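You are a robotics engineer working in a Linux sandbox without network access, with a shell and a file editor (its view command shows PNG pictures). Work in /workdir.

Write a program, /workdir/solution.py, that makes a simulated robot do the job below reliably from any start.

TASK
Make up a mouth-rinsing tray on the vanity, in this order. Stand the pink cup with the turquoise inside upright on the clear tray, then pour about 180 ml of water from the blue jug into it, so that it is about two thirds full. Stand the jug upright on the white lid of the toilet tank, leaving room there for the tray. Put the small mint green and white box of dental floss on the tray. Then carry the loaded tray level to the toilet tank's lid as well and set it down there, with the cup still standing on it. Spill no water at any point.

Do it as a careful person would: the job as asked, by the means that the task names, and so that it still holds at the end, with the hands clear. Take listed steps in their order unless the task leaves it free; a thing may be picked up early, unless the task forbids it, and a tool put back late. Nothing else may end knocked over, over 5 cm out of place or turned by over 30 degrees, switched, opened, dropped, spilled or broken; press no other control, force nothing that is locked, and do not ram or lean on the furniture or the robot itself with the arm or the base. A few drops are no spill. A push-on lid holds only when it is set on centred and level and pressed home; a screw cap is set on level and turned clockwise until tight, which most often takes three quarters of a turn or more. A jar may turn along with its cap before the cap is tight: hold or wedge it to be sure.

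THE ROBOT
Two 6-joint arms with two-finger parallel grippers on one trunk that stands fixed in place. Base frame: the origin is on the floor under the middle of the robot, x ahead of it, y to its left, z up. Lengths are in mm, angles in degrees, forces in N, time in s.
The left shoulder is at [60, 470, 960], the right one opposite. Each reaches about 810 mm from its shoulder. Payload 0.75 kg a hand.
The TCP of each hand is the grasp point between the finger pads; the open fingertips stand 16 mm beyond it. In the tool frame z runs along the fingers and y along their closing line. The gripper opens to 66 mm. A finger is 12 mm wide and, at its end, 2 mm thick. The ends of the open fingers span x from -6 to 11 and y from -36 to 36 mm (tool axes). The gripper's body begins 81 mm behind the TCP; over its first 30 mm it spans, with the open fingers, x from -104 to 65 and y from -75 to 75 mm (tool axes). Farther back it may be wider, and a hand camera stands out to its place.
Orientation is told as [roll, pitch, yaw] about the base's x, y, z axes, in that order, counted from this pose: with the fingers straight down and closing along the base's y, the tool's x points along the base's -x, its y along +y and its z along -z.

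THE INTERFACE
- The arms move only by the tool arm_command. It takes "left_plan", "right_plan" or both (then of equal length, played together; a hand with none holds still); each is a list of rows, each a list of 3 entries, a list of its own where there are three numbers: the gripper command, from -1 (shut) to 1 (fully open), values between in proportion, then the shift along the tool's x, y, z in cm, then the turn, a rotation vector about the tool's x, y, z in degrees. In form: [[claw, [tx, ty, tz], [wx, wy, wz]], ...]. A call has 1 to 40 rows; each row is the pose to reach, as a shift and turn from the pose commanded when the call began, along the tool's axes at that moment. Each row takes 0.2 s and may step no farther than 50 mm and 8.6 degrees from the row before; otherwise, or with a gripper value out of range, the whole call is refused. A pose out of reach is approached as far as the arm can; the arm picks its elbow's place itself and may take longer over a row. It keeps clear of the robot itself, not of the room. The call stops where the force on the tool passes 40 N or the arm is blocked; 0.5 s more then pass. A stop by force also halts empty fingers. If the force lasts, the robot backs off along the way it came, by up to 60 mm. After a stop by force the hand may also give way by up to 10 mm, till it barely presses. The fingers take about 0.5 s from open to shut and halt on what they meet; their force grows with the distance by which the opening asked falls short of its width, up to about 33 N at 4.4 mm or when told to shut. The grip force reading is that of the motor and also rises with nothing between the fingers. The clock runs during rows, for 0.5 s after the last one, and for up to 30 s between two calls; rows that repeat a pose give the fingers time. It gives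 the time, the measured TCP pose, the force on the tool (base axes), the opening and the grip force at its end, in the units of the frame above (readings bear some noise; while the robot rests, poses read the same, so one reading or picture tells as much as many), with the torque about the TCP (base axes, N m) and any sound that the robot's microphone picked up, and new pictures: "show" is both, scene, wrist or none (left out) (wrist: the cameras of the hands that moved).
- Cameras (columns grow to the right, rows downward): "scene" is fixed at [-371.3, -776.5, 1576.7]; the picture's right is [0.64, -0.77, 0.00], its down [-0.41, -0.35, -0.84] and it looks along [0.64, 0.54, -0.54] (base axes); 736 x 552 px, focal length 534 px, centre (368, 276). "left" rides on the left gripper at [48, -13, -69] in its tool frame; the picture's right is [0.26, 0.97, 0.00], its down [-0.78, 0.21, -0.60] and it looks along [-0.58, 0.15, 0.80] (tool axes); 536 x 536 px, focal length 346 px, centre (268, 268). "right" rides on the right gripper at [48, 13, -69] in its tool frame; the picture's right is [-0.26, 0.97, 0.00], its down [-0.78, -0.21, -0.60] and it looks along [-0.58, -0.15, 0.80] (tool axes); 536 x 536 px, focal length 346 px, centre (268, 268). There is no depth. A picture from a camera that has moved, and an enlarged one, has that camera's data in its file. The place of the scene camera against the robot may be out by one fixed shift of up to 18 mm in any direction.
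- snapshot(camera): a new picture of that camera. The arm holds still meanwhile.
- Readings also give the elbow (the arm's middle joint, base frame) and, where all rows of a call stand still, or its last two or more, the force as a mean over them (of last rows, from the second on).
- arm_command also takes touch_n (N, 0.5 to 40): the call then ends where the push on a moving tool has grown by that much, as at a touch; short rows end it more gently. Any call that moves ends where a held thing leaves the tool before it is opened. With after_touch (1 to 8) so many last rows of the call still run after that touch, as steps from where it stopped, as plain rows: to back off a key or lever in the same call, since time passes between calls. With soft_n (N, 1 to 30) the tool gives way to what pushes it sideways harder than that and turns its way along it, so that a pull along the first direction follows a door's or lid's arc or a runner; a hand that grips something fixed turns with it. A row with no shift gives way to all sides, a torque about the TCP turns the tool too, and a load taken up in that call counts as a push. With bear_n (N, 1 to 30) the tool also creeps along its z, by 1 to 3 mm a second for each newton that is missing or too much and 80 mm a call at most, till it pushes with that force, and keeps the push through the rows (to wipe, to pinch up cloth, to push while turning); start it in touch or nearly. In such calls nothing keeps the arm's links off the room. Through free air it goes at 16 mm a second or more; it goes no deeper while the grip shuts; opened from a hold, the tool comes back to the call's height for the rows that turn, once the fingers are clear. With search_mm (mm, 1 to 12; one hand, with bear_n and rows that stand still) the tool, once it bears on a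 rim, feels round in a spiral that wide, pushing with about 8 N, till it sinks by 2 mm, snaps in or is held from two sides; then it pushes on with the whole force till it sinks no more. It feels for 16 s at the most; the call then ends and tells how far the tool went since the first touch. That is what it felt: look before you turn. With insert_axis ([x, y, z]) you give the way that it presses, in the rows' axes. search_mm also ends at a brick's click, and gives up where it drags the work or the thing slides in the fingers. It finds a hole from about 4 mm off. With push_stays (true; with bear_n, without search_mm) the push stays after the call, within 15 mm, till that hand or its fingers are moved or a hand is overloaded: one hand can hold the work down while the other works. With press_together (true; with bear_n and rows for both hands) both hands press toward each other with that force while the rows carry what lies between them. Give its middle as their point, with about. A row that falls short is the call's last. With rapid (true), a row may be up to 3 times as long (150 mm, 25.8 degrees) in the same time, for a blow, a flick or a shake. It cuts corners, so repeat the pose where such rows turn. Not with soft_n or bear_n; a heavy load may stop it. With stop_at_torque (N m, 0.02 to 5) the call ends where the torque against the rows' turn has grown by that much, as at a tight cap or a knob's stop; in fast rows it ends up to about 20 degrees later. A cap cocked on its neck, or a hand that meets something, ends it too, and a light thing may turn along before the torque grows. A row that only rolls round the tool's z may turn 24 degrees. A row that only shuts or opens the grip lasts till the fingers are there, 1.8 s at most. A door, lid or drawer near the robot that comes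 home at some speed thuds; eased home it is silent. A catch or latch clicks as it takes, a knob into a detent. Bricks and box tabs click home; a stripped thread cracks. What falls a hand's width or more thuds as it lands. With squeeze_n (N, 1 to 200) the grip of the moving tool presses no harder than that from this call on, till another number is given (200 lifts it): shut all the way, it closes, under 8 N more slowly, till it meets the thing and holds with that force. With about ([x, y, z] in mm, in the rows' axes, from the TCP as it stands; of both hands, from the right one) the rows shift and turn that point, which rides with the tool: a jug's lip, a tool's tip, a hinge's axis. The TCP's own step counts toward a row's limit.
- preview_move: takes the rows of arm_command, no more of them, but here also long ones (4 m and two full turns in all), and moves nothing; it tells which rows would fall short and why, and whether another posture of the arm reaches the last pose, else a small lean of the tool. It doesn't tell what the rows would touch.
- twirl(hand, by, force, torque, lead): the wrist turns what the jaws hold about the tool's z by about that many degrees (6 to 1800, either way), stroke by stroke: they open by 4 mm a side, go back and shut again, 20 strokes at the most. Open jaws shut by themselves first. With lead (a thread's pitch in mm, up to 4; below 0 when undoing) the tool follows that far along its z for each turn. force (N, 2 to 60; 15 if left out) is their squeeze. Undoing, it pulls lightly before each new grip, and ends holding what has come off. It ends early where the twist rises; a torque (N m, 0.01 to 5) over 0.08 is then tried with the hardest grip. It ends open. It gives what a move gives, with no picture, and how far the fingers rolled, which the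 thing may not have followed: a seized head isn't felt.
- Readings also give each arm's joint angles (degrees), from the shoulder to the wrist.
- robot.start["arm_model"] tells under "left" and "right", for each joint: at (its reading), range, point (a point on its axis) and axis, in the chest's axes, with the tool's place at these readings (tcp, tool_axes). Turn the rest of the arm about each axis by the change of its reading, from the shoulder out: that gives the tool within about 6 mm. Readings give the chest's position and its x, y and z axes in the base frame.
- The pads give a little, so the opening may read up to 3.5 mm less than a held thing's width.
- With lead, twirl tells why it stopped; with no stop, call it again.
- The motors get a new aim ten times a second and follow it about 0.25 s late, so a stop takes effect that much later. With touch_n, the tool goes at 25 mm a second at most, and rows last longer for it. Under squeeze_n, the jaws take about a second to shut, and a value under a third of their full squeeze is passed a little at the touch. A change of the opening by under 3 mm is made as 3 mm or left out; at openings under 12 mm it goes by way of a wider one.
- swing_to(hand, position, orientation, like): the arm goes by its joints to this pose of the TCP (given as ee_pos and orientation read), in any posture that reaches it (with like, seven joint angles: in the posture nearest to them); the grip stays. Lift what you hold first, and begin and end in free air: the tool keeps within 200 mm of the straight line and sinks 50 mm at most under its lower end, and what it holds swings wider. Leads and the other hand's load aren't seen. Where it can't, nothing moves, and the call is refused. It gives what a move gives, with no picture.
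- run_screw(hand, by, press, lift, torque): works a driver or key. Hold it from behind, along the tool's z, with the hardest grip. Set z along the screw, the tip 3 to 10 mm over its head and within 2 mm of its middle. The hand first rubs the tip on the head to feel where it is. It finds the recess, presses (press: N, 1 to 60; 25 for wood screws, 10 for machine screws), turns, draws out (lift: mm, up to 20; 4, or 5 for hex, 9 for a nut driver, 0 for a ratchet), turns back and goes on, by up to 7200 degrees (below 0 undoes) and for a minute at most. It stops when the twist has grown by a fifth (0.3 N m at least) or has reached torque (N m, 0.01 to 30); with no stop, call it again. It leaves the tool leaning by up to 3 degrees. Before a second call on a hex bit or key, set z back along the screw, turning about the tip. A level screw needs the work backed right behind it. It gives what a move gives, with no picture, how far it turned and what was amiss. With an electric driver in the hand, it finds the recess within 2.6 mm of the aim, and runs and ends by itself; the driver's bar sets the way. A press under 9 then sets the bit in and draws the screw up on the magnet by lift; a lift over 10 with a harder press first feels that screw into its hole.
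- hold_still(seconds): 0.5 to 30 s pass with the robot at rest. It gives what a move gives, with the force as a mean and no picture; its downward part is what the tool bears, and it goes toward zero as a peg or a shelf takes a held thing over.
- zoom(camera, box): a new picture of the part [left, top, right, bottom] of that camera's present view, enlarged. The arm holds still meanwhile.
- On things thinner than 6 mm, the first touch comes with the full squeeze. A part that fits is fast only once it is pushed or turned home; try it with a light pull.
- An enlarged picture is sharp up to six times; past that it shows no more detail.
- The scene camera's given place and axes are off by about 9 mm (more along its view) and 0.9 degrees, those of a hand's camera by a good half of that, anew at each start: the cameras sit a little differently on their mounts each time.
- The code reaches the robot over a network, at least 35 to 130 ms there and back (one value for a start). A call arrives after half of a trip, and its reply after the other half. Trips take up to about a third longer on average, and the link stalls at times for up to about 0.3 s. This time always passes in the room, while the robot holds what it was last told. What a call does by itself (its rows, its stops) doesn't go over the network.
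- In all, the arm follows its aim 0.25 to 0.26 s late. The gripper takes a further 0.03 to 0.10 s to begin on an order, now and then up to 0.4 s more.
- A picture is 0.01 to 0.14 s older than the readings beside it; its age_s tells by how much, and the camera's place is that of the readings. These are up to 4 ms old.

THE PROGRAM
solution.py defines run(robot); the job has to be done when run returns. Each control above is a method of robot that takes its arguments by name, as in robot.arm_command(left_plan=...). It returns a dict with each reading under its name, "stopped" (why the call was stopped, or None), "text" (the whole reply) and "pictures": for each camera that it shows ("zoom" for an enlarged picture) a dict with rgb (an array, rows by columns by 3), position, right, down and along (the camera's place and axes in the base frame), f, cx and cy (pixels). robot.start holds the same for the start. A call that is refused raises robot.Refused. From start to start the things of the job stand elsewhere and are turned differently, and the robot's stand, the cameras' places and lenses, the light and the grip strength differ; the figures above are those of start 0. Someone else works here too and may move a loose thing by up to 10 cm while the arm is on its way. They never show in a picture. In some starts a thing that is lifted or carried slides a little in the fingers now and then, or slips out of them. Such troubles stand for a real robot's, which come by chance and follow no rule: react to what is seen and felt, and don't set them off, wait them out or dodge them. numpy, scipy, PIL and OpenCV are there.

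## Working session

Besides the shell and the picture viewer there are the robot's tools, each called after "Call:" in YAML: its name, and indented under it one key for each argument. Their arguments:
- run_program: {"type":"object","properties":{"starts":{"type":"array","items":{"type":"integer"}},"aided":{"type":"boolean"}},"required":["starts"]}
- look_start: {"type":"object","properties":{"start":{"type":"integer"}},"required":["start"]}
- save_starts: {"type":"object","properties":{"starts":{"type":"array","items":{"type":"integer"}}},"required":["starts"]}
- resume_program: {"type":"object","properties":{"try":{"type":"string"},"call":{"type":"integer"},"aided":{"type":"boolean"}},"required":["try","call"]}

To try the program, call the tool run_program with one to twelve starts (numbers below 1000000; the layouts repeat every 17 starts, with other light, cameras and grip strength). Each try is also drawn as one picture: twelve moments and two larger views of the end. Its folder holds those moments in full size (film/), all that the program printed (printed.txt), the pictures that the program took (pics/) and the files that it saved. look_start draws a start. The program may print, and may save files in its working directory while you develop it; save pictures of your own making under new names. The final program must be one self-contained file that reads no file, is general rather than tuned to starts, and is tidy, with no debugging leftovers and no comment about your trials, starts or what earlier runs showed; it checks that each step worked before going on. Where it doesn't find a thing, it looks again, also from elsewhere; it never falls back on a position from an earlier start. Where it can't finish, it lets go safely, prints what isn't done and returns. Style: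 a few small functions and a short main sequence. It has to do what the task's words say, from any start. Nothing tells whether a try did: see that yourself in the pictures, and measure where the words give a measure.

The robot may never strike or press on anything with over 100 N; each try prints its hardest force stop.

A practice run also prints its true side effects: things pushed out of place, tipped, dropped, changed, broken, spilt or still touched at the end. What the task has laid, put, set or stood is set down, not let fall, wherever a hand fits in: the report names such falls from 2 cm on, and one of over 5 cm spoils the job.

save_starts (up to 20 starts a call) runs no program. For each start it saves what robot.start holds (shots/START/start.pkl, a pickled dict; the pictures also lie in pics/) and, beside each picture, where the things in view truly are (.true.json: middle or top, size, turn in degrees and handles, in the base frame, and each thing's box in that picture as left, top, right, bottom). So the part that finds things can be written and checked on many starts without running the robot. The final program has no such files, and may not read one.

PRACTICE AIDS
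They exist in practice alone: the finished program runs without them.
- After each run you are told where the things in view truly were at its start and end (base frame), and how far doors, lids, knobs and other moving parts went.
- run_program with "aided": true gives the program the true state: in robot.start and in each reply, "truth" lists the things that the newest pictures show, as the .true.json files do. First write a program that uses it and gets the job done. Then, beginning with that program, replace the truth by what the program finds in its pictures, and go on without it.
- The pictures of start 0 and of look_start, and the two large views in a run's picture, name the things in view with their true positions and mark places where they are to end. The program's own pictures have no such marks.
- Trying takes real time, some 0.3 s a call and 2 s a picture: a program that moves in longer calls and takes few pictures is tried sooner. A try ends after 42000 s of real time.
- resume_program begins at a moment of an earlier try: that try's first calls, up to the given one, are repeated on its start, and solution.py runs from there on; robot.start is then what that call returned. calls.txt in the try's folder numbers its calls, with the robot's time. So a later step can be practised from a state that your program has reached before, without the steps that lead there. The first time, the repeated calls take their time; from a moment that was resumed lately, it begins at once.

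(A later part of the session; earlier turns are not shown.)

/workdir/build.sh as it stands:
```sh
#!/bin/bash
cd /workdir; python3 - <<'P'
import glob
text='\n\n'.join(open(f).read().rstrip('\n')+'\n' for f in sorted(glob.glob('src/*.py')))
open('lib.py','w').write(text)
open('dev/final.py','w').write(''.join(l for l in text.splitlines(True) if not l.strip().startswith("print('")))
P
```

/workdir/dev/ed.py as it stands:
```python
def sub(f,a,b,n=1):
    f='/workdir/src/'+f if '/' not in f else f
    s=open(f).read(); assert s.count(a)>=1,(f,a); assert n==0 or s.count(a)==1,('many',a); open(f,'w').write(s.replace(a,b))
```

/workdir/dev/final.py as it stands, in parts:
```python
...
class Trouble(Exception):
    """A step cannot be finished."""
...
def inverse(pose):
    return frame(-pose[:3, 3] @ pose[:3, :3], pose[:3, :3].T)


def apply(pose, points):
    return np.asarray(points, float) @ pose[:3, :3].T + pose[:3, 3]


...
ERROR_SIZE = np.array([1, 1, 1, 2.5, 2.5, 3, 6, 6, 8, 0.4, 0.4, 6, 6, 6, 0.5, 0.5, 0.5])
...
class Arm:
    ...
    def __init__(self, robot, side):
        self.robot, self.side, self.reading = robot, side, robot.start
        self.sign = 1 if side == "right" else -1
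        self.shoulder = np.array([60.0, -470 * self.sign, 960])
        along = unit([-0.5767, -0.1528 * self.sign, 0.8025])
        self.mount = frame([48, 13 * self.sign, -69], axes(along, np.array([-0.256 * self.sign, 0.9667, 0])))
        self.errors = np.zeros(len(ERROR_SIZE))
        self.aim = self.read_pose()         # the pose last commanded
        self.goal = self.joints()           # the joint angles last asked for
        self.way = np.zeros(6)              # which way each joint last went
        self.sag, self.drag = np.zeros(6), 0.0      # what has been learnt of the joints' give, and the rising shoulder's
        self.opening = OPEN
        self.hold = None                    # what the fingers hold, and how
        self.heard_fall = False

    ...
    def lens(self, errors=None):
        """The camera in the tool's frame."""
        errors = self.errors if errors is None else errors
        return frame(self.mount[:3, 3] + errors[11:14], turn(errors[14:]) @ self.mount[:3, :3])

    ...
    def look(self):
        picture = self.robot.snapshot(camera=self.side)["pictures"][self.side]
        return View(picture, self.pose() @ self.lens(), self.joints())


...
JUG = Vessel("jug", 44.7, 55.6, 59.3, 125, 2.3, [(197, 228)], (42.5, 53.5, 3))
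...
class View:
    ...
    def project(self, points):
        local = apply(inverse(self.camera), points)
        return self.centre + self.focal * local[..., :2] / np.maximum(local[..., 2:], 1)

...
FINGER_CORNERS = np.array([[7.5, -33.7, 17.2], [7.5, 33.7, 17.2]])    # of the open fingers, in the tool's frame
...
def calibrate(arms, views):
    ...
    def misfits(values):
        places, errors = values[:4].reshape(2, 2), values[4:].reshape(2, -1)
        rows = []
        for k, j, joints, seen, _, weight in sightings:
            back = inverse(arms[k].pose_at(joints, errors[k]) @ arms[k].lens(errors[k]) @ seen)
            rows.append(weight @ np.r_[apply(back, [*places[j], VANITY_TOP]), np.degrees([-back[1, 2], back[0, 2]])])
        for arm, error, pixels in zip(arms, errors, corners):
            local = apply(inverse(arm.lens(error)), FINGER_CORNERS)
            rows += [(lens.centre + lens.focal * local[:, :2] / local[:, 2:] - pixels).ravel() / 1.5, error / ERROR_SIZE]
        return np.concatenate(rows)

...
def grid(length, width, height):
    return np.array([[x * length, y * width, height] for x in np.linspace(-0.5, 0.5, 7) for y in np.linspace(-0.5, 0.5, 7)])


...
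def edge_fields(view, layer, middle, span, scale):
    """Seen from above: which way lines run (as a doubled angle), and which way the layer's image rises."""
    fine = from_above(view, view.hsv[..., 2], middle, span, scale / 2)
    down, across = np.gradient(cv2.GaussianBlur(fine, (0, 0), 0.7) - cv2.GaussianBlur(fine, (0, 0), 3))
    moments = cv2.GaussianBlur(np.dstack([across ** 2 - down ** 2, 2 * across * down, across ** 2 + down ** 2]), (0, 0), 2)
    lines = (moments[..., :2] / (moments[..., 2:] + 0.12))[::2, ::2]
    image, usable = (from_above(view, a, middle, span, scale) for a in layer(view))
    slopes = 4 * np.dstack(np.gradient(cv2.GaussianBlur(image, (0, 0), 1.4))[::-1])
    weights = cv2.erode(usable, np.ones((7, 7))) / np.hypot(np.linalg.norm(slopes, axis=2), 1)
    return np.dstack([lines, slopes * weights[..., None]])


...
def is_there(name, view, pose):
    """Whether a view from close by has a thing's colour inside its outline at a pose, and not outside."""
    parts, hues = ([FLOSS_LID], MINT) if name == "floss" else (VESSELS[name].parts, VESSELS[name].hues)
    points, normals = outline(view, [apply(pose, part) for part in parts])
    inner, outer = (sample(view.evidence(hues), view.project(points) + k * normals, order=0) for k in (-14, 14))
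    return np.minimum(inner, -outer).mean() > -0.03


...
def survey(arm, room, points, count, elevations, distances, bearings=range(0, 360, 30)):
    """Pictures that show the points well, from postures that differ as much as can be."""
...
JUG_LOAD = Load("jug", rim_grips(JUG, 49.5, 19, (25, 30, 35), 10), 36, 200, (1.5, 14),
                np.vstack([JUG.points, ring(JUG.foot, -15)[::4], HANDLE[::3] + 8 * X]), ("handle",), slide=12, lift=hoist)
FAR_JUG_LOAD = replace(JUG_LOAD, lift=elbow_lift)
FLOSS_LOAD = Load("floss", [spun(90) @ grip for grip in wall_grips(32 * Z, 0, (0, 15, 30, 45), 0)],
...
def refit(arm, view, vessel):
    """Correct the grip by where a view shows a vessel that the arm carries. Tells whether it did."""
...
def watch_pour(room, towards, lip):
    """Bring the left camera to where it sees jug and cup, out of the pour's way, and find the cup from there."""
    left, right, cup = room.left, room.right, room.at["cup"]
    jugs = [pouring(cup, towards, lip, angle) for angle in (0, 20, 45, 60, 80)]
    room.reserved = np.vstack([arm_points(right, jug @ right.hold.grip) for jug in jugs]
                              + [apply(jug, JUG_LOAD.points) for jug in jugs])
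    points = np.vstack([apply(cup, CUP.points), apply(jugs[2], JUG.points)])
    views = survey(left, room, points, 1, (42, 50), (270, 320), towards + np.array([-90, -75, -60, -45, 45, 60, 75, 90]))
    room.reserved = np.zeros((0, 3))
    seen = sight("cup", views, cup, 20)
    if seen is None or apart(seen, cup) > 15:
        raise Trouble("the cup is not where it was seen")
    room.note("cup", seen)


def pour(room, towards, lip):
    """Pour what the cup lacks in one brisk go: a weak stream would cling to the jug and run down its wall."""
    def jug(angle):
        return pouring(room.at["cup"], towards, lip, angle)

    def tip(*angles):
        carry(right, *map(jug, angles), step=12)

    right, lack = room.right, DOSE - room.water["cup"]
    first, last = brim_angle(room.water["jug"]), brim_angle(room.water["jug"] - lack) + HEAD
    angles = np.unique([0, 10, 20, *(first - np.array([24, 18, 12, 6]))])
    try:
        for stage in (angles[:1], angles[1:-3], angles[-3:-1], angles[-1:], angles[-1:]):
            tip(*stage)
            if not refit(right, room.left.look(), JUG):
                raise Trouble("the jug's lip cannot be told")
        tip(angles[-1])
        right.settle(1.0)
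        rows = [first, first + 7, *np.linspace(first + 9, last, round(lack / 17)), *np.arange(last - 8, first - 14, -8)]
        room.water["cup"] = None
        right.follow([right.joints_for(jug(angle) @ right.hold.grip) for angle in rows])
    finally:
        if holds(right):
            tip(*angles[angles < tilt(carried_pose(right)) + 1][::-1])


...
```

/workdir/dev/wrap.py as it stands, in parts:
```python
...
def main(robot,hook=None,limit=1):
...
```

```bash
cd /workdir && python3 - <<'E'
import sys; sys.path.insert(0,'dev')
from ed import sub
sub('b_arm.py','''        self.sag, self.drag = np.zeros(6), 0.0      # what has been learnt of the joints' give, and the rising shoulder's
''','''        self.sag = np.zeros(6)              # how far the joints have been found to give
        self.drag = 0.0                     # and the shoulder to lag as it rises
''')
sub('c_sight.py','''            local = apply(inverse(arm.lens(error)), FINGER_CORNERS)
            rows += [(lens.centre + lens.focal * local[:, :2] / local[:, 2:] - pixels).ravel() / 1.5, error / ERROR_SIZE]
''','''            expected = lens.project(apply(lens.camera @ inverse(arm.lens(error)), FINGER_CORNERS))
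            rows += [(expected - pixels).ravel() / 1.5, error / ERROR_SIZE]
''')
sub('d_find.py','''    return np.array([[x * length, y * width, height] for x in np.linspace(-0.5, 0.5, 7) for y in np.linspace(-0.5, 0.5, 7)])
''','''    steps = np.linspace(-0.5, 0.5, 7)
    return np.array([[x * length, y * width, height] for x in steps for y in steps])
''')
sub('d_find.py','''    moments = cv2.GaussianBlur(np.dstack([across ** 2 - down ** 2, 2 * across * down, across ** 2 + down ** 2]), (0, 0), 2)
''','''    moments = np.dstack([across ** 2 - down ** 2, 2 * across * down, across ** 2 + down ** 2])
    moments = cv2.GaussianBlur(moments, (0, 0), 2)
''')
sub('f_grip.py','''HANDLE[::3] + 8 * X]), ("handle",), slide=12, lift=hoist)''','''HANDLE[::3] + 8 * X]),
                ("handle",), slide=12, lift=hoist)''')
sub('g_pour.py','''    views = survey(left, room, points, 1, (42, 50), (270, 320), towards + np.array([-90, -75, -60, -45, 45, 60, 75, 90]))
''','''    sides = towards + np.array([-90, -75, -60, -45, 45, 60, 75, 90])
    views = survey(left, room, points, 1, (42, 50), (270, 320), sides)
''')
sub('g_pour.py','''            if not refit(right, room.left.look(), JUG):
                raise Trouble("the jug's lip cannot be told")
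''','''            view = room.left.look()
            if not (refit(right, view, JUG) and is_there("cup", view, room.at["cup"])):
                raise Trouble("the jug's lip is not to be seen over the cup")
''')
E
./build.sh; awk 'length>120' dev/final.py; python3 -c "import lib"; cat > solution.py <<'E'
import sys; sys.path[:0]=['/workdir/dev']
import wrap
def run(robot): wrap.main(robot,limit=3)
E
python3 -c "print([(s,s%17) for s in (1121,1129,1133,1135,1143,1156,1166,1174,1185,1188)])"
```

```text
[(1121, 16), (1129, 7), (1133, 11), (1135, 13), (1143, 4), (1156, 0), (1166, 10), (1174, 1), (1185, 12), (1188, 15)]
```

Call:
run_program:
  starts: [1121,1129,1133,1135,1143,1156,1166,1174,1185,1188]

```text
start 1121: the program ran to its end; ended at 684 s after 230 calls; force stops 0; side effects: none; picture: runs/036_start1121/film.png
truly, at the start (base frame, mm): rinsing cup middle [267.0, 216.0, 825.0], turned 76.0 degrees; clear tray top [330.0, 30.0, 783.0], turned 0.0 degrees; bath jug middle [500.0, 30.0, 843.0], turned 180.0 degrees; toilet tank lid top [676.0, -443.0, 720.0], turned -90.0 degrees; dental floss box middle [349.0, 117.0, 798.0], turned -148.0 degrees; clear tray middle [330.0, 30.0, 794.0], turned 0.0 degrees; floss box lid middle [349.0, 117.0, 822.0], turned to -0.0 degrees (shut 0.0, open 140.0); argan oil bottle cap middle [666.0, -58.0, 941.0], turned -90.0 degrees; nail remover bottle cap middle [656.0, 31.0, 906.0], turned -90.0 degrees; aloe gel bottle cap middle [702.0, -69.0, 967.0], turned -90.0 degrees; tea tree oil bottle cap middle [670.0, -14.0, 924.0], turned -90.0 degrees; serum bottle cap middle [687.0, 29.0, 947.0], turned -90.0 degrees; argan oil bottle middle [666.0, -58.0, 872.0], turned -90.0 degrees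; face wash tube middle [663.0, 92.0, 869.0], turned -98.0 degrees; nail remover bottle middle [656.0, 31.0, 847.0], turned -90.0 degrees
truly, at the end (base frame, mm): rinsing cup middle [653.0, -431.0, 769.0], turned -75.0 degrees; clear tray top [653.0, -395.0, 723.0], turned -90.0 degrees; bath jug middle [671.0, -586.0, 782.0], turned 87.0 degrees; toilet tank lid top [676.0, -443.0, 720.0], turned -90.0 degrees; dental floss box middle [649.0, -334.0, 742.0], turned -180.0 degrees; clear tray middle [653.0, -395.0, 734.0], turned -90.0 degrees
truly, parts that move: floss box lid turns from 0 (shut) to 140 (open) degrees: -0 at the start, -0 to -0 on the way, -0 at the end; body mist can button slides from 0 (shut) to 3 (open) mm: -0 at the start, -0 to -0 on the way, -0 at the end; basin cold tap turns from 0 (shut) to 80 (open) degrees: 0 at the start, 0 to 0 on the way, 0 at the end; soap dispenser pump slides from 0 (shut) to 14 (open) mm: -0 at the start, -0 to -0 on the way, -0 at the end; pop-up drain rod slides from 0 (shut) to 30 (open) mm: -0 at the start, -0 to -0 on the way, -0 at the end; basin hot tap turns from 0 (shut) to 80 (open) degrees: 0 at the start, 0 to 0 on the way, 0 at the end; flush lever turns from 0 (shut) to 35 (open) degrees: -0 at the start, -0 to -0 on the way, -0 at the end; basin stopper slides from 0 (shut) to 10 (open) mm: 0 at the start, 0 to 0 on the way, 0 at the end
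[230 684s] Done, with 165 ml in the cup.

start 1129: the program ran to its end; ended at 668 s after 233 calls; force stops 0; side effects: none; picture: runs/036_start1129/film.png
truly, at the start (base frame, mm): rinsing cup middle [260.0, 140.0, 825.0], turned -90.0 degrees; clear tray top [330.0, 30.0, 783.0], turned 0.0 degrees; bath jug middle [500.0, 30.0, 843.0], turned 180.0 degrees; toilet tank lid top [676.0, -443.0, 720.0], turned -90.0 degrees; dental floss box middle [300.0, 210.0, 798.0], turned 177.0 degrees; clear tray middle [330.0, 30.0, 794.0], turned 0.0 degrees; floss box lid middle [300.0, 210.0, 822.0], turned to -0.0 degrees (shut 0.0, open 140.0); nail remover bottle cap middle [656.0, 31.0, 906.0], turned -90.0 degrees; tea tree oil bottle cap middle [670.0, -14.0, 924.0], turned -90.0 degrees; argan oil bottle cap middle [666.0, -58.0, 941.0], turned -90.0 degrees; serum bottle cap middle [687.0, 29.0, 947.0], turned -90.0 degrees; face wash tube middle [663.0, 92.0, 869.0], turned -98.0 degrees; nail remover bottle middle [656.0, 31.0, 847.0], turned -90.0 degrees
truly, at the end (base frame, mm): rinsing cup middle [655.0, -434.0, 769.0], turned 123.0 degrees; clear tray top [653.0, -398.0, 723.0], turned -90.0 degrees; bath jug middle [674.0, -590.0, 782.0], turned 87.0 degrees; toilet tank lid top [676.0, -443.0, 720.0], turned -90.0 degrees; dental floss box middle [648.0, -336.0, 742.0], turned 1.0 degrees; clear tray middle [653.0, -398.0, 734.0], turned -90.0 degrees
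truly, parts that move: floss box lid turns from 0 (shut) to 140 (open) degrees: -0 at the start, -0 to -0 on the way, -0 at the end; body mist can button slides from 0 (shut) to 3 (open) mm: -0 at the start, -0 to -0 on the way, -0 at the end; basin cold tap turns from 0 (shut) to 80 (open) degrees: 0 at the start, 0 to 0 on the way, 0 at the end; soap dispenser pump slides from 0 (shut) to 14 (open) mm: -0 at the start, -0 to -0 on the way, -0 at the end; basin stopper slides from 0 (shut) to 10 (open) mm: 0 at the start, 0 to 0 on the way, 0 at the end; flush lever turns from 0 (shut) to 35 (open) degrees: -0 at the start, -0 to -0 on the way, -0 at the end; face wash tube flip lid turns from 0 (shut) to 150 (open) degrees: -0 at the start, -0 to -0 on the way, -0 at the end
[233 668s] Done, with 157 ml in the cup.

start 1133: the program ran to its end; ended at 681 s after 234 calls; force stops 0; side effects: none; picture: runs/036_start1133/film.png
truly, at the start (base frame, mm): rinsing cup middle [262.0, 183.0, 825.0], turned 6.0 degrees; clear tray top [330.0, 30.0, 783.0], turned 0.0 degrees; bath jug middle [500.0, 30.0, 843.0], turned 180.0 degrees; toilet tank lid top [676.0, -443.0, 720.0], turned -90.0 degrees; dental floss box middle [371.0, 142.0, 798.0], turned 50.0 degrees; clear tray middle [330.0, 30.0, 794.0], turned 0.0 degrees; floss box lid middle [371.0, 142.0, 822.0], turned to -0.0 degrees (shut 0.0, open 140.0); argan oil bottle cap middle [666.0, -58.0, 941.0], turned -90.0 degrees; aloe gel bottle cap middle [702.0, -69.0, 967.0], turned -90.0 degrees; tea tree oil bottle cap middle [670.0, -14.0, 924.0], turned -90.0 degrees; argan oil bottle middle [666.0, -58.0, 872.0], turned -90.0 degrees; nail remover bottle cap middle [656.0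, 31.0, 906.0], turned -90.0 degrees; aloe gel bottle middle [702.0, -69.0, 880.0], turned -90.0 degrees; micellar water bottle cap middle [735.0, -44.0, 975.0], turned -90.0 degrees; serum bottle cap middle [687.0, 29.0, 947.0], turned -90.0 degrees; tea tree oil bottle middle [670.0, -14.0, 856.0], turned -90.0 degrees
truly, at the end (base frame, mm): rinsing cup middle [655.0, -433.0, 769.0], turned 159.0 degrees; clear tray top [652.0, -391.0, 723.0], turned -90.0 degrees; bath jug middle [667.0, -581.0, 782.0], turned 101.0 degrees; toilet tank lid top [676.0, -443.0, 720.0], turned -90.0 degrees; dental floss box middle [648.0, -331.0, 742.0], turned -180.0 degrees; clear tray middle [652.0, -391.0, 734.0], turned -90.0 degrees; lotion bottle cap middle [343.0, 704.0, 965.0], turned 125.0 degrees; hair oil bottle cap middle [388.0, 719.0, 963.0], turned -90.0 degrees; toothbrush middle [264.0, 687.0, 874.0], turned -166.0 degrees; deodorant stick cap middle [293.0, 742.0, 939.0], turned -40.0 degrees; lotion bottle middle [343.0, 704.0, 877.0], turned 125.0 degrees; eye wash bottle middle [405.0, 686.0, 875.0], turned -90.0 degrees; deodorant stick cap middle [329.0, 767.0, 945.0], turned -28.0 degrees; cream tube middle [443.0, 687.0, 878.0], turned -80.0 degrees; hair oil bottle middle [388.0, 719.0, 881.0], turned -90.0 degrees; hairbrush middle [427.0, 739.0, 884.0], turned -101.0 degrees
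truly, parts that move: floss box lid turns from 0 (shut) to 140 (open) degrees: -0 at the start, -0 to -0 on the way, -0 at the end; body mist can button slides from 0 (shut) to 3 (open) mm: -0 at the start, -0 to -0 on the way, -0 at the end; basin cold tap turns from 0 (shut) to 80 (open) degrees: 0 at the start, 0 to 0 on the way, 0 at the end; soap dispenser pump slides from 0 (shut) to 14 (open) mm: -0 at the start, -0 to -0 on the way, -0 at the end; pop-up drain rod slides from 0 (shut) to 30 (open) mm: -0 at the start, -0 to -0 on the way, -0 at the end; basin hot tap turns from 0 (shut) to 80 (open) degrees: 0 at the start, 0 to 0 on the way, 0 at the end; basin stopper slides from 0 (shut) to 10 (open) mm: 0 at the start, 0 to 0 on the way, 0 at the end; flush lever turns from 0 (shut) to 35 (open) degrees: -0 at the start, -0 to -0 on the way, -0 at the end
[234 681s] Done, with 191 ml in the cup.

start 1135: the program ran to its end; ended at 736 s after 247 calls; force stops 0; side effects: none; picture: runs/036_start1135/film.png
truly, at the start (base frame, mm): rinsing cup middle [302.0, 116.0, 825.0], turned -174.0 degrees; clear tray top [380.0, -20.0, 783.0], turned 0.0 degrees; bath jug middle [550.0, -20.0, 843.0], turned 180.0 degrees; toilet tank lid top [726.0, -493.0, 720.0], turned -90.0 degrees; dental floss box middle [280.0, 311.0, 798.0], turned 17.0 degrees; clear tray middle [380.0, -20.0, 794.0], turned 0.0 degrees; floss box lid middle [280.0, 311.0, 822.0], turned to -0.0 degrees (shut 0.0, open 140.0); argan oil bottle cap middle [716.0, -108.0, 941.0], turned -90.0 degrees; aloe gel bottle cap middle [752.0, -119.0, 967.0], turned -90.0 degrees; tea tree oil bottle cap middle [720.0, -64.0, 924.0], turned -90.0 degrees; argan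 oil bottle middle [716.0, -108.0, 872.0], turned -90.0 degrees; nail remover bottle cap middle [706.0, -19.0, 906.0], turned -90.0 degrees
truly, at the end (base frame, mm): rinsing cup middle [701.0, -488.0, 769.0], turned 134.0 degrees; clear tray top [698.0, -455.0, 723.0], turned -91.0 degrees; bath jug middle [688.0, -631.0, 782.0], turned 108.0 degrees; toilet tank lid top [726.0, -493.0, 720.0], turned -90.0 degrees; dental floss box middle [698.0, -393.0, 742.0], turned -1.0 degrees; clear tray middle [698.0, -455.0, 734.0], turned -91.0 degrees
truly, parts that move: floss box lid turns from 0 (shut) to 140 (open) degrees: -0 at the start, -0 to -0 on the way, -0 at the end; body mist can button slides from 0 (shut) to 3 (open) mm: -0 at the start, -0 to -0 on the way, -0 at the end; basin stopper slides from 0 (shut) to 10 (open) mm: 0 at the start, 0 to 0 on the way, 0 at the end; basin cold tap turns from 0 (shut) to 80 (open) degrees: 0 at the start, 0 to 0 on the way, 0 at the end; soap dispenser pump slides from 0 (shut) to 14 (open) mm: -0 at the start, -0 to -0 on the way, -0 at the end; pop-up drain rod slides from 0 (shut) to 30 (open) mm: -0 at the start, -0 to -0 on the way, -0 at the end; basin hot tap turns from 0 (shut) to 80 (open) degrees: 0 at the start, 0 to 0 on the way, 0 at the end; flush lever turns from 0 (shut) to 35 (open) degrees: -0 at the start, -0 to -0 on the way, -0 at the end
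[247 736s] Done, with 172 ml in the cup.

start 1143: the program ran to its end; ended at 695 s after 230 calls; force stops 0; side effects: none; picture: runs/036_start1143/film.png
truly, at the start (base frame, mm): rinsing cup middle [268.0, 137.0, 825.0], turned -96.0 degrees; clear tray top [330.0, 30.0, 783.0], turned 0.0 degrees; bath jug middle [518.0, 27.0, 843.0], turned 86.0 degrees; toilet tank lid top [676.0, -443.0, 720.0], turned -90.0 degrees; dental floss box middle [312.0, 218.0, 798.0], turned -98.0 degrees; clear tray middle [330.0, 30.0, 794.0], turned 0.0 degrees; floss box lid middle [312.0, 218.0, 822.0], turned to -0.0 degrees (shut 0.0, open 140.0); nail remover bottle cap middle [656.0, 31.0, 906.0], turned -90.0 degrees; argan oil bottle cap middle [666.0, -58.0, 941.0], turned -90.0 degrees; tea tree oil bottle cap middle [670.0, -14.0, 924.0], turned -90.0 degrees; serum bottle cap middle [687.0, 29.0, 947.0], turned -90.0 degrees; face wash tube middle [663.0, 92.0, 869.0], turned -98.0 degrees; nail remover bottle middle [656.0, 31.0, 847.0], turned -90.0 degrees
truly, at the end (base frame, mm): rinsing cup middle [653.0, -429.0, 769.0], turned 137.0 degrees; clear tray top [651.0, -390.0, 723.0], turned -89.0 degrees; bath jug middle [660.0, -577.0, 782.0], turned 64.0 degrees; toilet tank lid top [676.0, -443.0, 720.0], turned -90.0 degrees; dental floss box middle [645.0, -329.0, 742.0], turned 2.0 degrees; clear tray middle [651.0, -390.0, 734.0], turned -89.0 degrees
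truly, parts that move: floss box lid turns from 0 (shut) to 140 (open) degrees: -0 at the start, -0 to -0 on the way, -0 at the end; body mist can button slides from 0 (shut) to 3 (open) mm: -0 at the start, -0 to -0 on the way, -0 at the end; basin cold tap turns from 0 (shut) to 80 (open) degrees: 0 at the start, 0 to 0 on the way, 0 at the end; soap dispenser pump slides from 0 (shut) to 14 (open) mm: -0 at the start, -0 to -0 on the way, -0 at the end; pop-up drain rod slides from 0 (shut) to 30 (open) mm: -0 at the start, -0 to -0 on the way, -0 at the end; basin hot tap turns from 0 (shut) to 80 (open) degrees: 0 at the start, 0 to 0 on the way, 0 at the end; flush lever turns from 0 (shut) to 35 (open) degrees: -0 at the start, -0 to -0 on the way, -0 at the end; basin stopper slides from 0 (shut) to 10 (open) mm: 0 at the start, 0 to 0 on the way, 0 at the end
[230 695s] Done, with 176 ml in the cup.

start 1156: the program ran to its end; ended at 777 s after 260 calls; force stops 0; side effects: none; picture: runs/036_start1156/film.png
truly, at the start (base frame, mm): rinsing cup middle [307.0, 90.0, 825.0], turned 170.0 degrees; clear tray top [330.0, -20.0, 783.0], turned 0.0 degrees; bath jug middle [512.0, -24.0, 843.0], turned -99.0 degrees; toilet tank lid top [676.0, -493.0, 720.0], turned -90.0 degrees; dental floss box middle [232.0, 314.0, 798.0], turned 46.0 degrees; clear tray middle [330.0, -20.0, 794.0], turned 0.0 degrees; argan oil bottle cap middle [666.0, -108.0, 941.0], turned -90.0 degrees; floss box lid middle [232.0, 314.0, 822.0], turned to -0.0 degrees (shut 0.0, open 140.0); aloe gel bottle cap middle [702.0, -119.0, 967.0], turned -90.0 degrees; tea tree oil bottle cap middle [670.0, -64.0, 924.0], turned -90.0 degrees; nail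 remover bottle cap middle [656.0, -19.0, 906.0], turned -90.0 degrees; argan oil bottle middle [666.0, -108.0, 872.0], turned -90.0 degrees; serum bottle cap middle [687.0, -21.0, 947.0], turned -90.0 degrees; micellar water bottle cap middle [735.0, -94.0, 975.0], turned -90.0 degrees; aloe gel bottle middle [702.0, -119.0, 880.0], turned -90.0 degrees; tea tree oil bottle middle [670.0, -64.0, 856.0], turned -90.0 degrees
truly, at the end (base frame, mm): rinsing cup middle [654.0, -488.0, 769.0], turned 126.0 degrees; clear tray top [653.0, -447.0, 723.0], turned -92.0 degrees; bath jug middle [647.0, -657.0, 782.0], turned -164.0 degrees; toilet tank lid top [676.0, -493.0, 720.0], turned -90.0 degrees; dental floss box middle [650.0, -386.0, 742.0], turned 178.0 degrees; clear tray middle [653.0, -447.0, 734.0], turned -92.0 degrees
truly, parts that move: floss box lid turns from 0 (shut) to 140 (open) degrees: -0 at the start, -0 to -0 on the way, -0 at the end; body mist can button slides from 0 (shut) to 3 (open) mm: -0 at the start, -0 to -0 on the way, -0 at the end; soap dispenser pump slides from 0 (shut) to 14 (open) mm: -0 at the start, -0 to -0 on the way, -0 at the end; basin cold tap turns from 0 (shut) to 80 (open) degrees: 0 at the start, 0 to 0 on the way, 0 at the end; pop-up drain rod slides from 0 (shut) to 30 (open) mm: -0 at the start, -0 to -0 on the way, -0 at the end; basin stopper slides from 0 (shut) to 10 (open) mm: 0 at the start, 0 to 0 on the way, 0 at the end; outlet reset button slides from 0 (shut) to 2 (open) mm: -0 at the start, -0 to -0 on the way, -0 at the end; basin hot tap turns from 0 (shut) to 80 (open) degrees: 0 at the start, 0 to 0 on the way, 0 at the end
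[260 777s] Done, with 177 ml in the cup.

start 1166: the program ran to its end; ended at 770 s after 259 calls; force stops 0; side effects: none; picture: runs/036_start1166/film.png
truly, at the start (base frame, mm): rinsing cup middle [293.0, 114.0, 825.0], turned -97.0 degrees; clear tray top [333.0, -51.0, 783.0], turned -1.0 degrees; bath jug middle [518.0, -23.0, 843.0], turned 97.0 degrees; toilet tank lid top [676.0, -493.0, 720.0], turned -90.0 degrees; dental floss box middle [253.0, 254.0, 798.0], turned -13.0 degrees; clear tray middle [333.0, -51.0, 794.0], turned -1.0 degrees; floss box lid middle [253.0, 254.0, 822.0], turned to -0.0 degrees (shut 0.0, open 140.0); argan oil bottle cap middle [666.0, -108.0, 941.0], turned -90.0 degrees; aloe gel bottle cap middle [702.0, -119.0, 967.0], turned -90.0 degrees; nail remover bottle cap middle [656.0, -19.0, 906.0], turned -90.0 degrees; tea tree oil bottle cap middle [670.0, -64.0, 924.0], turned -90.0 degrees; serum bottle cap middle [687.0, -21.0, 947.0], turned -90.0 degrees; argan oil bottle middle [666.0, -108.0, 872.0], turned -90.0 degrees; face wash tube middle [663.0, 42.0, 869.0], turned -98.0 degrees; nail remover bottle middle [656.0, -19.0, 847.0], turned -90.0 degrees; aloe gel bottle middle [702.0, -119.0, 880.0], turned -90.0 degrees
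truly, at the end (base frame, mm): rinsing cup middle [649.0, -477.0, 769.0], turned -144.0 degrees; clear tray top [647.0, -439.0, 723.0], turned -90.0 degrees; bath jug middle [667.0, -639.0, 782.0], turned 36.0 degrees; toilet tank lid top [676.0, -493.0, 720.0], turned -90.0 degrees; dental floss box middle [642.0, -379.0, 742.0], turned -19.0 degrees; clear tray middle [647.0, -439.0, 734.0], turned -90.0 degrees
truly, parts that move: floss box lid turns from 0 (shut) to 140 (open) degrees: -0 at the start, -0 to -0 on the way, -0 at the end; body mist can button slides from 0 (shut) to 3 (open) mm: -0 at the start, -0 to -0 on the way, -0 at the end; basin cold tap turns from 0 (shut) to 80 (open) degrees: 0 at the start, 0 to 0 on the way, 0 at the end; soap dispenser pump slides from 0 (shut) to 14 (open) mm: -0 at the start, -0 to -0 on the way, -0 at the end; basin stopper slides from 0 (shut) to 10 (open) mm: 0 at the start, 0 to 0 on the way, 0 at the end; flush lever turns from 0 (shut) to 35 (open) degrees: -0 at the start, -0 to -0 on the way, -0 at the end; basin hot tap turns from 0 (shut) to 80 (open) degrees: 0 at the start, 0 to 0 on the way, 0 at the end
[49 171s] Trouble: the cup is not where it was seen
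[259 770s] Done, with 181 ml in the cup.

start 1174: the program crashed; ended at 352 s after 111 calls; force stops 0; side effects: spilled 235 ml or g; spilled 25 ml, which were soaked up; paper wad was pushed out of place; bath jug was dropped, not set down; something was spilt; picture: runs/036_start1174/film.png
truly, at the start (base frame, mm): rinsing cup middle [313.0, 99.0, 825.0], turned -13.0 degrees; clear tray top [330.0, -20.0, 783.0], turned 0.0 degrees; bath jug middle [500.0, -20.0, 843.0], turned 180.0 degrees; toilet tank lid top [676.0, -493.0, 720.0], turned -90.0 degrees; dental floss box middle [252.0, 318.0, 798.0], turned 123.0 degrees; clear tray middle [330.0, -20.0, 794.0], turned 0.0 degrees; floss box lid middle [252.0, 318.0, 822.0], turned to -0.0 degrees (shut 0.0, open 140.0); nail remover bottle cap middle [656.0, -19.0, 906.0], turned -90.0 degrees; argan oil bottle cap middle [666.0, -108.0, 941.0], turned -90.0 degrees; serum bottle cap middle [687.0, -21.0, 947.0], turned -90.0 degrees; tea tree oil bottle cap middle [670.0, -64.0, 924.0], turned -90.0 degrees; face wash tube middle [663.0, 42.0, 869.0], turned -98.0 degrees; aloe gel bottle cap middle [702.0, -119.0, 967.0], turned -90.0 degrees; body mist can cap middle [726.0, 55.0, 1011.0], turned -110.0 degrees
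truly, at the end (base frame, mm): rinsing cup middle [369.0, -18.0, 829.0], turned 6.0 degrees; clear tray top [330.0, -20.0, 783.0], turned 0.0 degrees; bath jug middle [462.0, -151.0, 87.0], turned 53.0 degrees; toilet tank lid top [676.0, -493.0, 720.0], turned -90.0 degrees; dental floss box middle [252.0, 318.0, 798.0], turned 123.0 degrees; clear tray middle [330.0, -20.0, 794.0], turned 0.0 degrees; argan oil bottle cap middle [666.0, -108.0, 941.0], turned -90.0 degrees; aloe gel bottle cap middle [702.0, -119.0, 967.0], turned -90.0 degrees; tea tree oil bottle cap middle [670.0, -64.0, 924.0], turned -90.0 degrees; serum bottle cap middle [687.0, -21.0, 947.0], turned -90.0 degrees; nail remover bottle cap middle [656.0, -19.0, 906.0], turned -90.0 degrees; micellar water bottle cap middle [735.0, -94.0, 975.0], turned -90.0 degrees; hair oil bottle cap middle [733.0, -40.0, 999.0], turned -105.0 degrees; body mist can cap middle [728.0, 12.0, 1006.0], turned -110.0 degrees; body mist can button middle [728.0, 12.0, 1009.0], slid to -0.0 (shut 0.0, open 3.0); argan oil bottle middle [666.0, -108.0, 872.0], turned -90.0 degrees
truly, parts that move: floss box lid turns from 0 (shut) to 140 (open) degrees: -0 at the start, -0 to -0 on the way, -0 at the end; body mist can button slides from 0 (shut) to 3 (open) mm: -0 at the start, -0 to -0 on the way, -0 at the end; basin cold tap turns from 0 (shut) to 80 (open) degrees: 0 at the start, 0 to 0 on the way, 0 at the end; soap dispenser pump slides from 0 (shut) to 14 (open) mm: -0 at the start, -0 to -0 on the way, -0 at the end; pop-up drain rod slides from 0 (shut) to 30 (open) mm: -0 at the start, -0 to -0 on the way, -0 at the end; basin stopper slides from 0 (shut) to 10 (open) mm: 0 at the start, 0 to 0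 on the way, 0 at the end; flush lever turns from 0 (shut) to 35 (open) degrees: -0 at the start, -0 to -0 on the way, -0 at the end
STOP stopped in row 11 (right hand): the held thing left the tool; the commanded pose is now the measured one
[107 342s] Trouble: the jug has slid to the fingers' ends
[108 346s] Trouble: the right arm was stopped: stopped in row 11 (right hand): the held thing left the tool; the commanded pose is now the measured one
[111 352s] Trouble: something has fallen
Traceback (most recent call last):
  File "solution.py", line 3, in run
    def run(robot): wrap.main(robot,limit=3)
                    ~~~~~~~~~^^^^^^^^^^^^^^^
  File "/workdir/dev/wrap.py", line 45, in main
    try: lib.run(rb)
         ~~~~~~~^^^^
  File "/workdir/runs/036_start1174/lib.py", line 1475, in run
    if not undone(room) or not any(attempt(robot, step, room) for step in (undone(room)[0][0], recover, recover)):
                               ~~~^^^^^^^^^^^^^^^^^^^^^^^^^^^^^^^^^^^^^^^^^^^^^^^^^^^^^^^^^^^^^^^^^^^^^^^^^^^^^^^
  File "/workdir/runs/036_start1174/lib.py", line 1475, in <genexpr>
    if not undone(room) or not any(attempt(robot, step, room) for step in (undone(room)[0][0], recover, recover)):
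                                   ~~~~~~~^^^^^^^^^^^^^^^^^^^
  File "/workdir/dev/wrap.py", line 37, in tried
    if fails[0]>=limit: raise SystemError('dev limit')
                        ^^^^^^^^^^^^^^^^^^^^^^^^^^^^^^
SystemError: dev limit

start 1185: the program crashed; ended at 943 s after 299 calls; force stops 0; side effects: pink cup tipped; spilled 48 ml or g; clear tray was dragged, not carried; something was spilt; picture: runs/036_start1185/film.png
truly, at the start (base frame, mm): rinsing cup middle [310.0, 140.0, 825.0], turned -90.0 degrees; clear tray top [333.0, 20.0, 783.0], turned -180.0 degrees; bath jug middle [550.0, 30.0, 843.0], turned 180.0 degrees; toilet tank lid top [726.0, -443.0, 720.0], turned -90.0 degrees; dental floss box middle [300.0, 325.0, 798.0], turned -62.0 degrees; clear tray middle [333.0, 20.0, 794.0], turned -180.0 degrees; floss box lid middle [300.0, 325.0, 822.0], turned to -0.0 degrees (shut 0.0, open 140.0)
truly, at the end (base frame, mm): rinsing cup middle [336.0, 20.0, 816.0], turned -132.0 degrees; clear tray top [359.0, 9.0, 783.0], turned 165.0 degrees; bath jug middle [501.0, -16.0, 858.0], turned -146.0 degrees; toilet tank lid top [726.0, -443.0, 720.0], turned -90.0 degrees; dental floss box middle [300.0, 325.0, 798.0], turned -62.0 degrees; clear tray middle [359.0, 9.0, 794.0], turned 165.0 degrees; floss box lid middle [300.0, 325.0, 822.0], turned to -0.0 degrees (shut 0.0, open 140.0); basin stopper middle [525.0, 390.0, 660.0], slid to 0.0 (shut 0.0, open 10.0); basin cold tap middle [732.0, 322.0, 847.0], turned to 0.0 degrees (shut 0.0, open 80.0); face wash tube middle [713.0, 92.0, 869.0], turned -98.0 degrees; nail remover bottle cap middle [706.0, 31.0, 906.0], turned -90.0 degrees; soap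 dispenser pump middle [769.0, 208.0, 925.0], slid to -0.0 (shut 0.0, open 14.0); nail remover bottle middle [706.0, 31.0, 847.0], turned -90.0 degrees; serum bottle cap middle [737.0, 28.0, 947.0], turned -90.0 degrees; pop-up drain rod middle [758.0, 390.0, 864.0], slid to -0.0 (shut 0.0, open 30.0); soap dispenser middle [772.0, 198.0, 841.0], turned -160.0 degrees
truly, parts that move: floss box lid turns from 0 (shut) to 140 (open) degrees: -0 at the start, -0 to -0 on the way, -0 at the end; body mist can button slides from 0 (shut) to 3 (open) mm: -0 at the start, -0 to -0 on the way, -0 at the end; basin stopper slides from 0 (shut) to 10 (open) mm: 0 at the start, 0 to 0 on the way, 0 at the end; basin cold tap turns from 0 (shut) to 80 (open) degrees: 0 at the start, 0 to 0 on the way, 0 at the end; soap dispenser pump slides from 0 (shut) to 14 (open) mm: -0 at the start, -0 to -0 on the way, -0 at the end; pop-up drain rod slides from 0 (shut) to 30 (open) mm: -0 at the start, -0 to -0 on the way, -0 at the end; basin hot tap turns from 0 (shut) to 80 (open) degrees: 0 at the start, 0 to 0 on the way, 0 at the end; flush lever turns from 0 (shut) to 35 (open) degrees: -0 at the start, -0 to -0 on the way, -0 at the end
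[168 505s] Trouble: no way to carry the jug
[229 705s] Trouble: the cup is not to be seen
[299 943s] Trouble: the cup is not to be seen
Traceback (most recent call last):
  File "solution.py", line 3, in run
    def run(robot): wrap.main(robot,limit=3)
                    ~~~~~~~~~^^^^^^^^^^^^^^^
  File "/workdir/dev/wrap.py", line 45, in main
    try: lib.run(rb)
         ~~~~~~~^^^^
  File "/workdir/runs/036_start1185/lib.py", line 1475, in run
    if not undone(room) or not any(attempt(robot, step, room) for step in (undone(room)[0][0], recover, recover)):
                               ~~~^^^^^^^^^^^^^^^^^^^^^^^^^^^^^^^^^^^^^^^^^^^^^^^^^^^^^^^^^^^^^^^^^^^^^^^^^^^^^^^
  File "/workdir/runs/036_start1185/lib.py", line 1475, in <genexpr>
    if not undone(room) or not any(attempt(robot, step, room) for step in (undone(room)[0][0], recover, recover)):
                                   ~~~~~~~^^^^^^^^^^^^^^^^^^^
  File "/workdir/dev/wrap.py", line 37, in tried
    if fails[0]>=limit: raise SystemError('dev limit')
                        ^^^^^^^^^^^^^^^^^^^^^^^^^^^^^^
SystemError: dev limit

start 1188: the program ran to its end; ended at 768 s after 269 calls; force stops 1, the hardest at 40 N; side effects: none; picture: runs/036_start1188/film.png
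truly, at the start (base frame, mm): rinsing cup middle [359.0, 142.0, 825.0], turned -86.0 degrees; clear tray top [380.0, 30.0, 783.0], turned 0.0 degrees; bath jug middle [567.0, 46.0, 843.0], turned -94.0 degrees; toilet tank lid top [726.0, -443.0, 720.0], turned -90.0 degrees; dental floss box middle [293.0, 311.0, 798.0], turned 27.0 degrees; clear tray middle [380.0, 30.0, 794.0], turned 0.0 degrees; floss box lid middle [293.0, 311.0, 822.0], turned to -0.0 degrees (shut 0.0, open 140.0)
truly, at the end (base frame, mm): rinsing cup middle [700.0, -429.0, 769.0], turned -156.0 degrees; clear tray top [698.0, -392.0, 723.0], turned -89.0 degrees; bath jug middle [683.0, -615.0, 782.0], turned -137.0 degrees; toilet tank lid top [726.0, -443.0, 720.0], turned -90.0 degrees; dental floss box middle [694.0, -332.0, 742.0], turned -180.0 degrees; clear tray middle [698.0, -392.0, 734.0], turned -89.0 degrees
truly, parts that move: floss box lid turns from 0 (shut) to 140 (open) degrees: -0 at the start, -0 to -0 on the way, -0 at the end; basin stopper slides from 0 (shut) to 10 (open) mm: 0 at the start, 0 to 0 on the way, 0 at the end; soap dispenser pump slides from 0 (shut) to 14 (open) mm: -0 at the start, -0 to -0 on the way, -0 at the end; basin cold tap turns from 0 (shut) to 80 (open) degrees: 0 at the start, 0 to 0 on the way, 0 at the end; body mist can button slides from 0 (shut) to 3 (open) mm: -0 at the start, -0 to -0 on the way, -0 at the end; pop-up drain rod slides from 0 (shut) to 30 (open) mm: -0 at the start, -0 to -0 on the way, -0 at the end; flush lever turns from 0 (shut) to 35 (open) degrees: -0 at the start, -0 to -0 on the way, -0 at the end; right tip-out tray turns from 0 (shut) to 42 (open) degrees: -0 at the start, -0 to -0 on the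 way, -0 at the end
STOP stopped in row 4 (left hand): the force on the tool passed its limit at 40 N (the readings are from after the stop); the commanded pose is now the measured one
[269 768s] Done, with 177 ml in the cup.
```

```bash
cd /workdir; sed -n '/STEP fill_cup/,$p' runs/036_start1174/notes.txt | head -22 | cut -c1-170; echo; sed -n '/STEP fill_cup/,$p' runs/036_start1185/notes.txt | head -70| cut -c1-170
```

```text
[87 269s] STEP fill_cup real 704s
[94 292s] note jug [515.9 -17.8 780. ] -180 
[94 292s] level jug 58.5 0.145 0.014
[94 292s] level jug 59.25 0.15 0.011
[94 292s] level jug 59.0 0.15 0.019
[96 308s] approach jug 25.491022786727314 [ 0.8 -0.5  0. ]
[99 311s] there jug [np.int64(41), np.int64(299), np.int64(0)]
[101 316s] width 4.7
[107 342s] refit jug [0.9 0.9 0.3 0.3 0.2] tilt 20.9 was 0.5 [  7.9 -43.7 -44.7] w 3.1
[107 342s] slid 33.6
[107 342s] Trouble: the jug has slid to the fingers' ends
[107 342s] STEP recover real 1115s
[108 346s] Trouble: the right arm was stopped: stopped in row 11 (right hand): the held thing left the tool; the commanded pose is now the measured one
[108 346s] STEP recover real 1538s
[111 352s] Trouble: something has fallen
[111 352s] Traceback (most recent call last):
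  File "/workdir/dev/wrap.py", line 45, in main
    try: lib.run(rb)
         ~~~~~~~^^^^
  File "/workdir/runs/036_start1174/lib.py", line 1475, in run
    if not undone(room) or not any(attempt(robot, step, room) for step in (undone(room)[0][0], recover, recover)):
                               ~~~^^^^^^^^^^^^^^^^^^^^^^^^^^^^^^^^^^^^^^^^^^^^^^^^^^^^^^^^^^^^^^^^^^^^^^^^^^^^^^^

[93 293s] STEP fill_cup real 759s
[100 319s] note jug [579.3  23.1 780. ] -180 
[100 319s] level jug 59.0 0.147 0.013
[100 319s] level jug 58.5 0.15 0.01
[100 319s] level jug 59.0 0.15 0.013
[100 319s] note jug [502.5  -6.5 780. ] 140 
[100 319s] note jug [579.3  23.1 780. ] -180 
[100 319s] note jug [502.5  -6.5 780. ] 160 
[100 319s] note jug [579.3  23.1 780. ] -180 
[100 319s] note jug [502.5  -6.5 780. ] -180 
[100 319s] note jug [579.3  23.1 780. ] -180 
[100 319s] note jug [502.5  -6.5 780. ] -160 
[100 319s] note jug [579.3  23.1 780. ] -180 
[100 319s] note jug [502.5  -6.5 780. ] -140 
[100 319s] note jug [579.3  23.1 780. ] -180 
[100 319s] note jug [517.5  -6.5 780. ] 140 
[100 319s] note jug [579.3  23.1 780. ] -180 
[100 319s] note jug [517.5  -6.5 780. ] 160 
[100 319s] note jug [579.3  23.1 780. ] -180 
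[100 319s] note jug [517.5  -6.5 780. ] -180 
[100 319s] note jug [579.3  23.1 780. ] -180 
[100 319s] note jug [517.5  -6.5 780. ] -160 
[100 319s] note jug [579.3  23.1 780. ] -180 
[100 319s] note jug [517.5  -6.5 780. ] -140 
[100 319s] note jug [579.3  23.1 780. ] -180 
[100 319s] note jug [532.5  -6.5 780. ] 140 
[100 319s] note jug [579.3  23.1 780. ] -180 
[100 319s] note jug [532.5  -6.5 780. ] 160 
[100 319s] note jug [579.3  23.1 780. ] -180 
[100 319s] note jug [532.5  -6.5 780. ] -180 
[100 319s] note jug [579.3  23.1 780. ] -180 
[100 319s] note jug [532.5  -6.5 780. ] -160 
[100 319s] note jug [579.3  23.1 780. ] -180 
[100 319s] note jug [532.5  -6.5 780. ] -140 
[100 319s] note jug [579.3  23.1 780. ] -180 
[103 343s] approach jug 35.328656202998985 [-0.4 -0.1  0. ]
[106 346s] there jug [np.int64(101), np.int64(155), np.int64(12)]
[108 352s] width 7.3
[113 363s] lower -6 [-0.  -0.5  1.3]
[114 364s] lower -2 [ 0.5 -0.9  4.3]
[115 365s] lower 2 [ 0.1 -0.9  4.6]
[116 367s] lower 6 [ 0.5 -0.9  5.5]
[117 368s] lower 10 [ 1.7 -1.9  9.5]
[121 376s] STEP fill_cup real 1011s
[129 407s] note jug [538.5 -10.  780. ] -158 
[129 407s] level jug 58.75 0.15 0.024
[129 407s] level jug 59.5 0.15 0.039
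[129 407s] level jug 58.5 0.149 0.01
[131 420s] approach jug 35.32865620299896 [-0.1  0.2  0. ]
[134 423s] there jug [np.int64(63), np.int64(202), np.int64(38)]
[136 428s] width 6.4
[142 455s] refit jug [0.9 0.9 0.9 0.9 0.5] tilt 10.0 was 1.1 [ 9.6 29.8  0.1] w 4.5
[142 455s] slid 2.4
[146 472s] note cup [375.3  16.5 780. ] 20 
[148 473s] refit jug [1. 1. 1. 1. 1.] tilt 0.6 was 0.7 [ 0.   2.5 -2.1] w 4.4
[148 473s] slid 4.0
[148 473s] there cup [np.int64(68), np.int64(0), np.int64(2)]
[150 477s] refit jug [1. 1. 1. 1. 1.] tilt 27.0 was 28.2 [ 1.2 -0.2 -1.6] w 4.3
[150 477s] slid 5.8
[150 477s] there cup [np.int64(54), np.int64(0), np.int64(16)]
[152 480s] refit jug [1.  0.9 0.9 0.9 0.9] tilt 36.8 was 40.6 [ 9.9  2.  -0.7] w 3.9
[152 480s] slid 5.9
[152 480s] there cup [np.int64(45), np.int64(0), np.int64(25)]
[154 483s] refit jug [1. 1. 1. 1. 1.] tilt 46.2 was 46.4 [0.5 0.6 0.4] w 3.9
[154 483s] slid 5.7
[154 483s] there cup [np.int64(43), np.int64(2), np.int64(25)]
[156 484s] refit jug [1.  1.  1.  0.9 0.9] tilt 47.1 was 46.8 [0.1 0.2 0.2] w 3.9
[156 484s] slid 5.3
[156 484s] there cup [np.int64(44), np.int64(2), np.int64(24)]
[162 489s] pour {'cup': 0.0, 'jug': np.float64(355.25239539602296)} 52.5751281752695 70.84109898112862
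```

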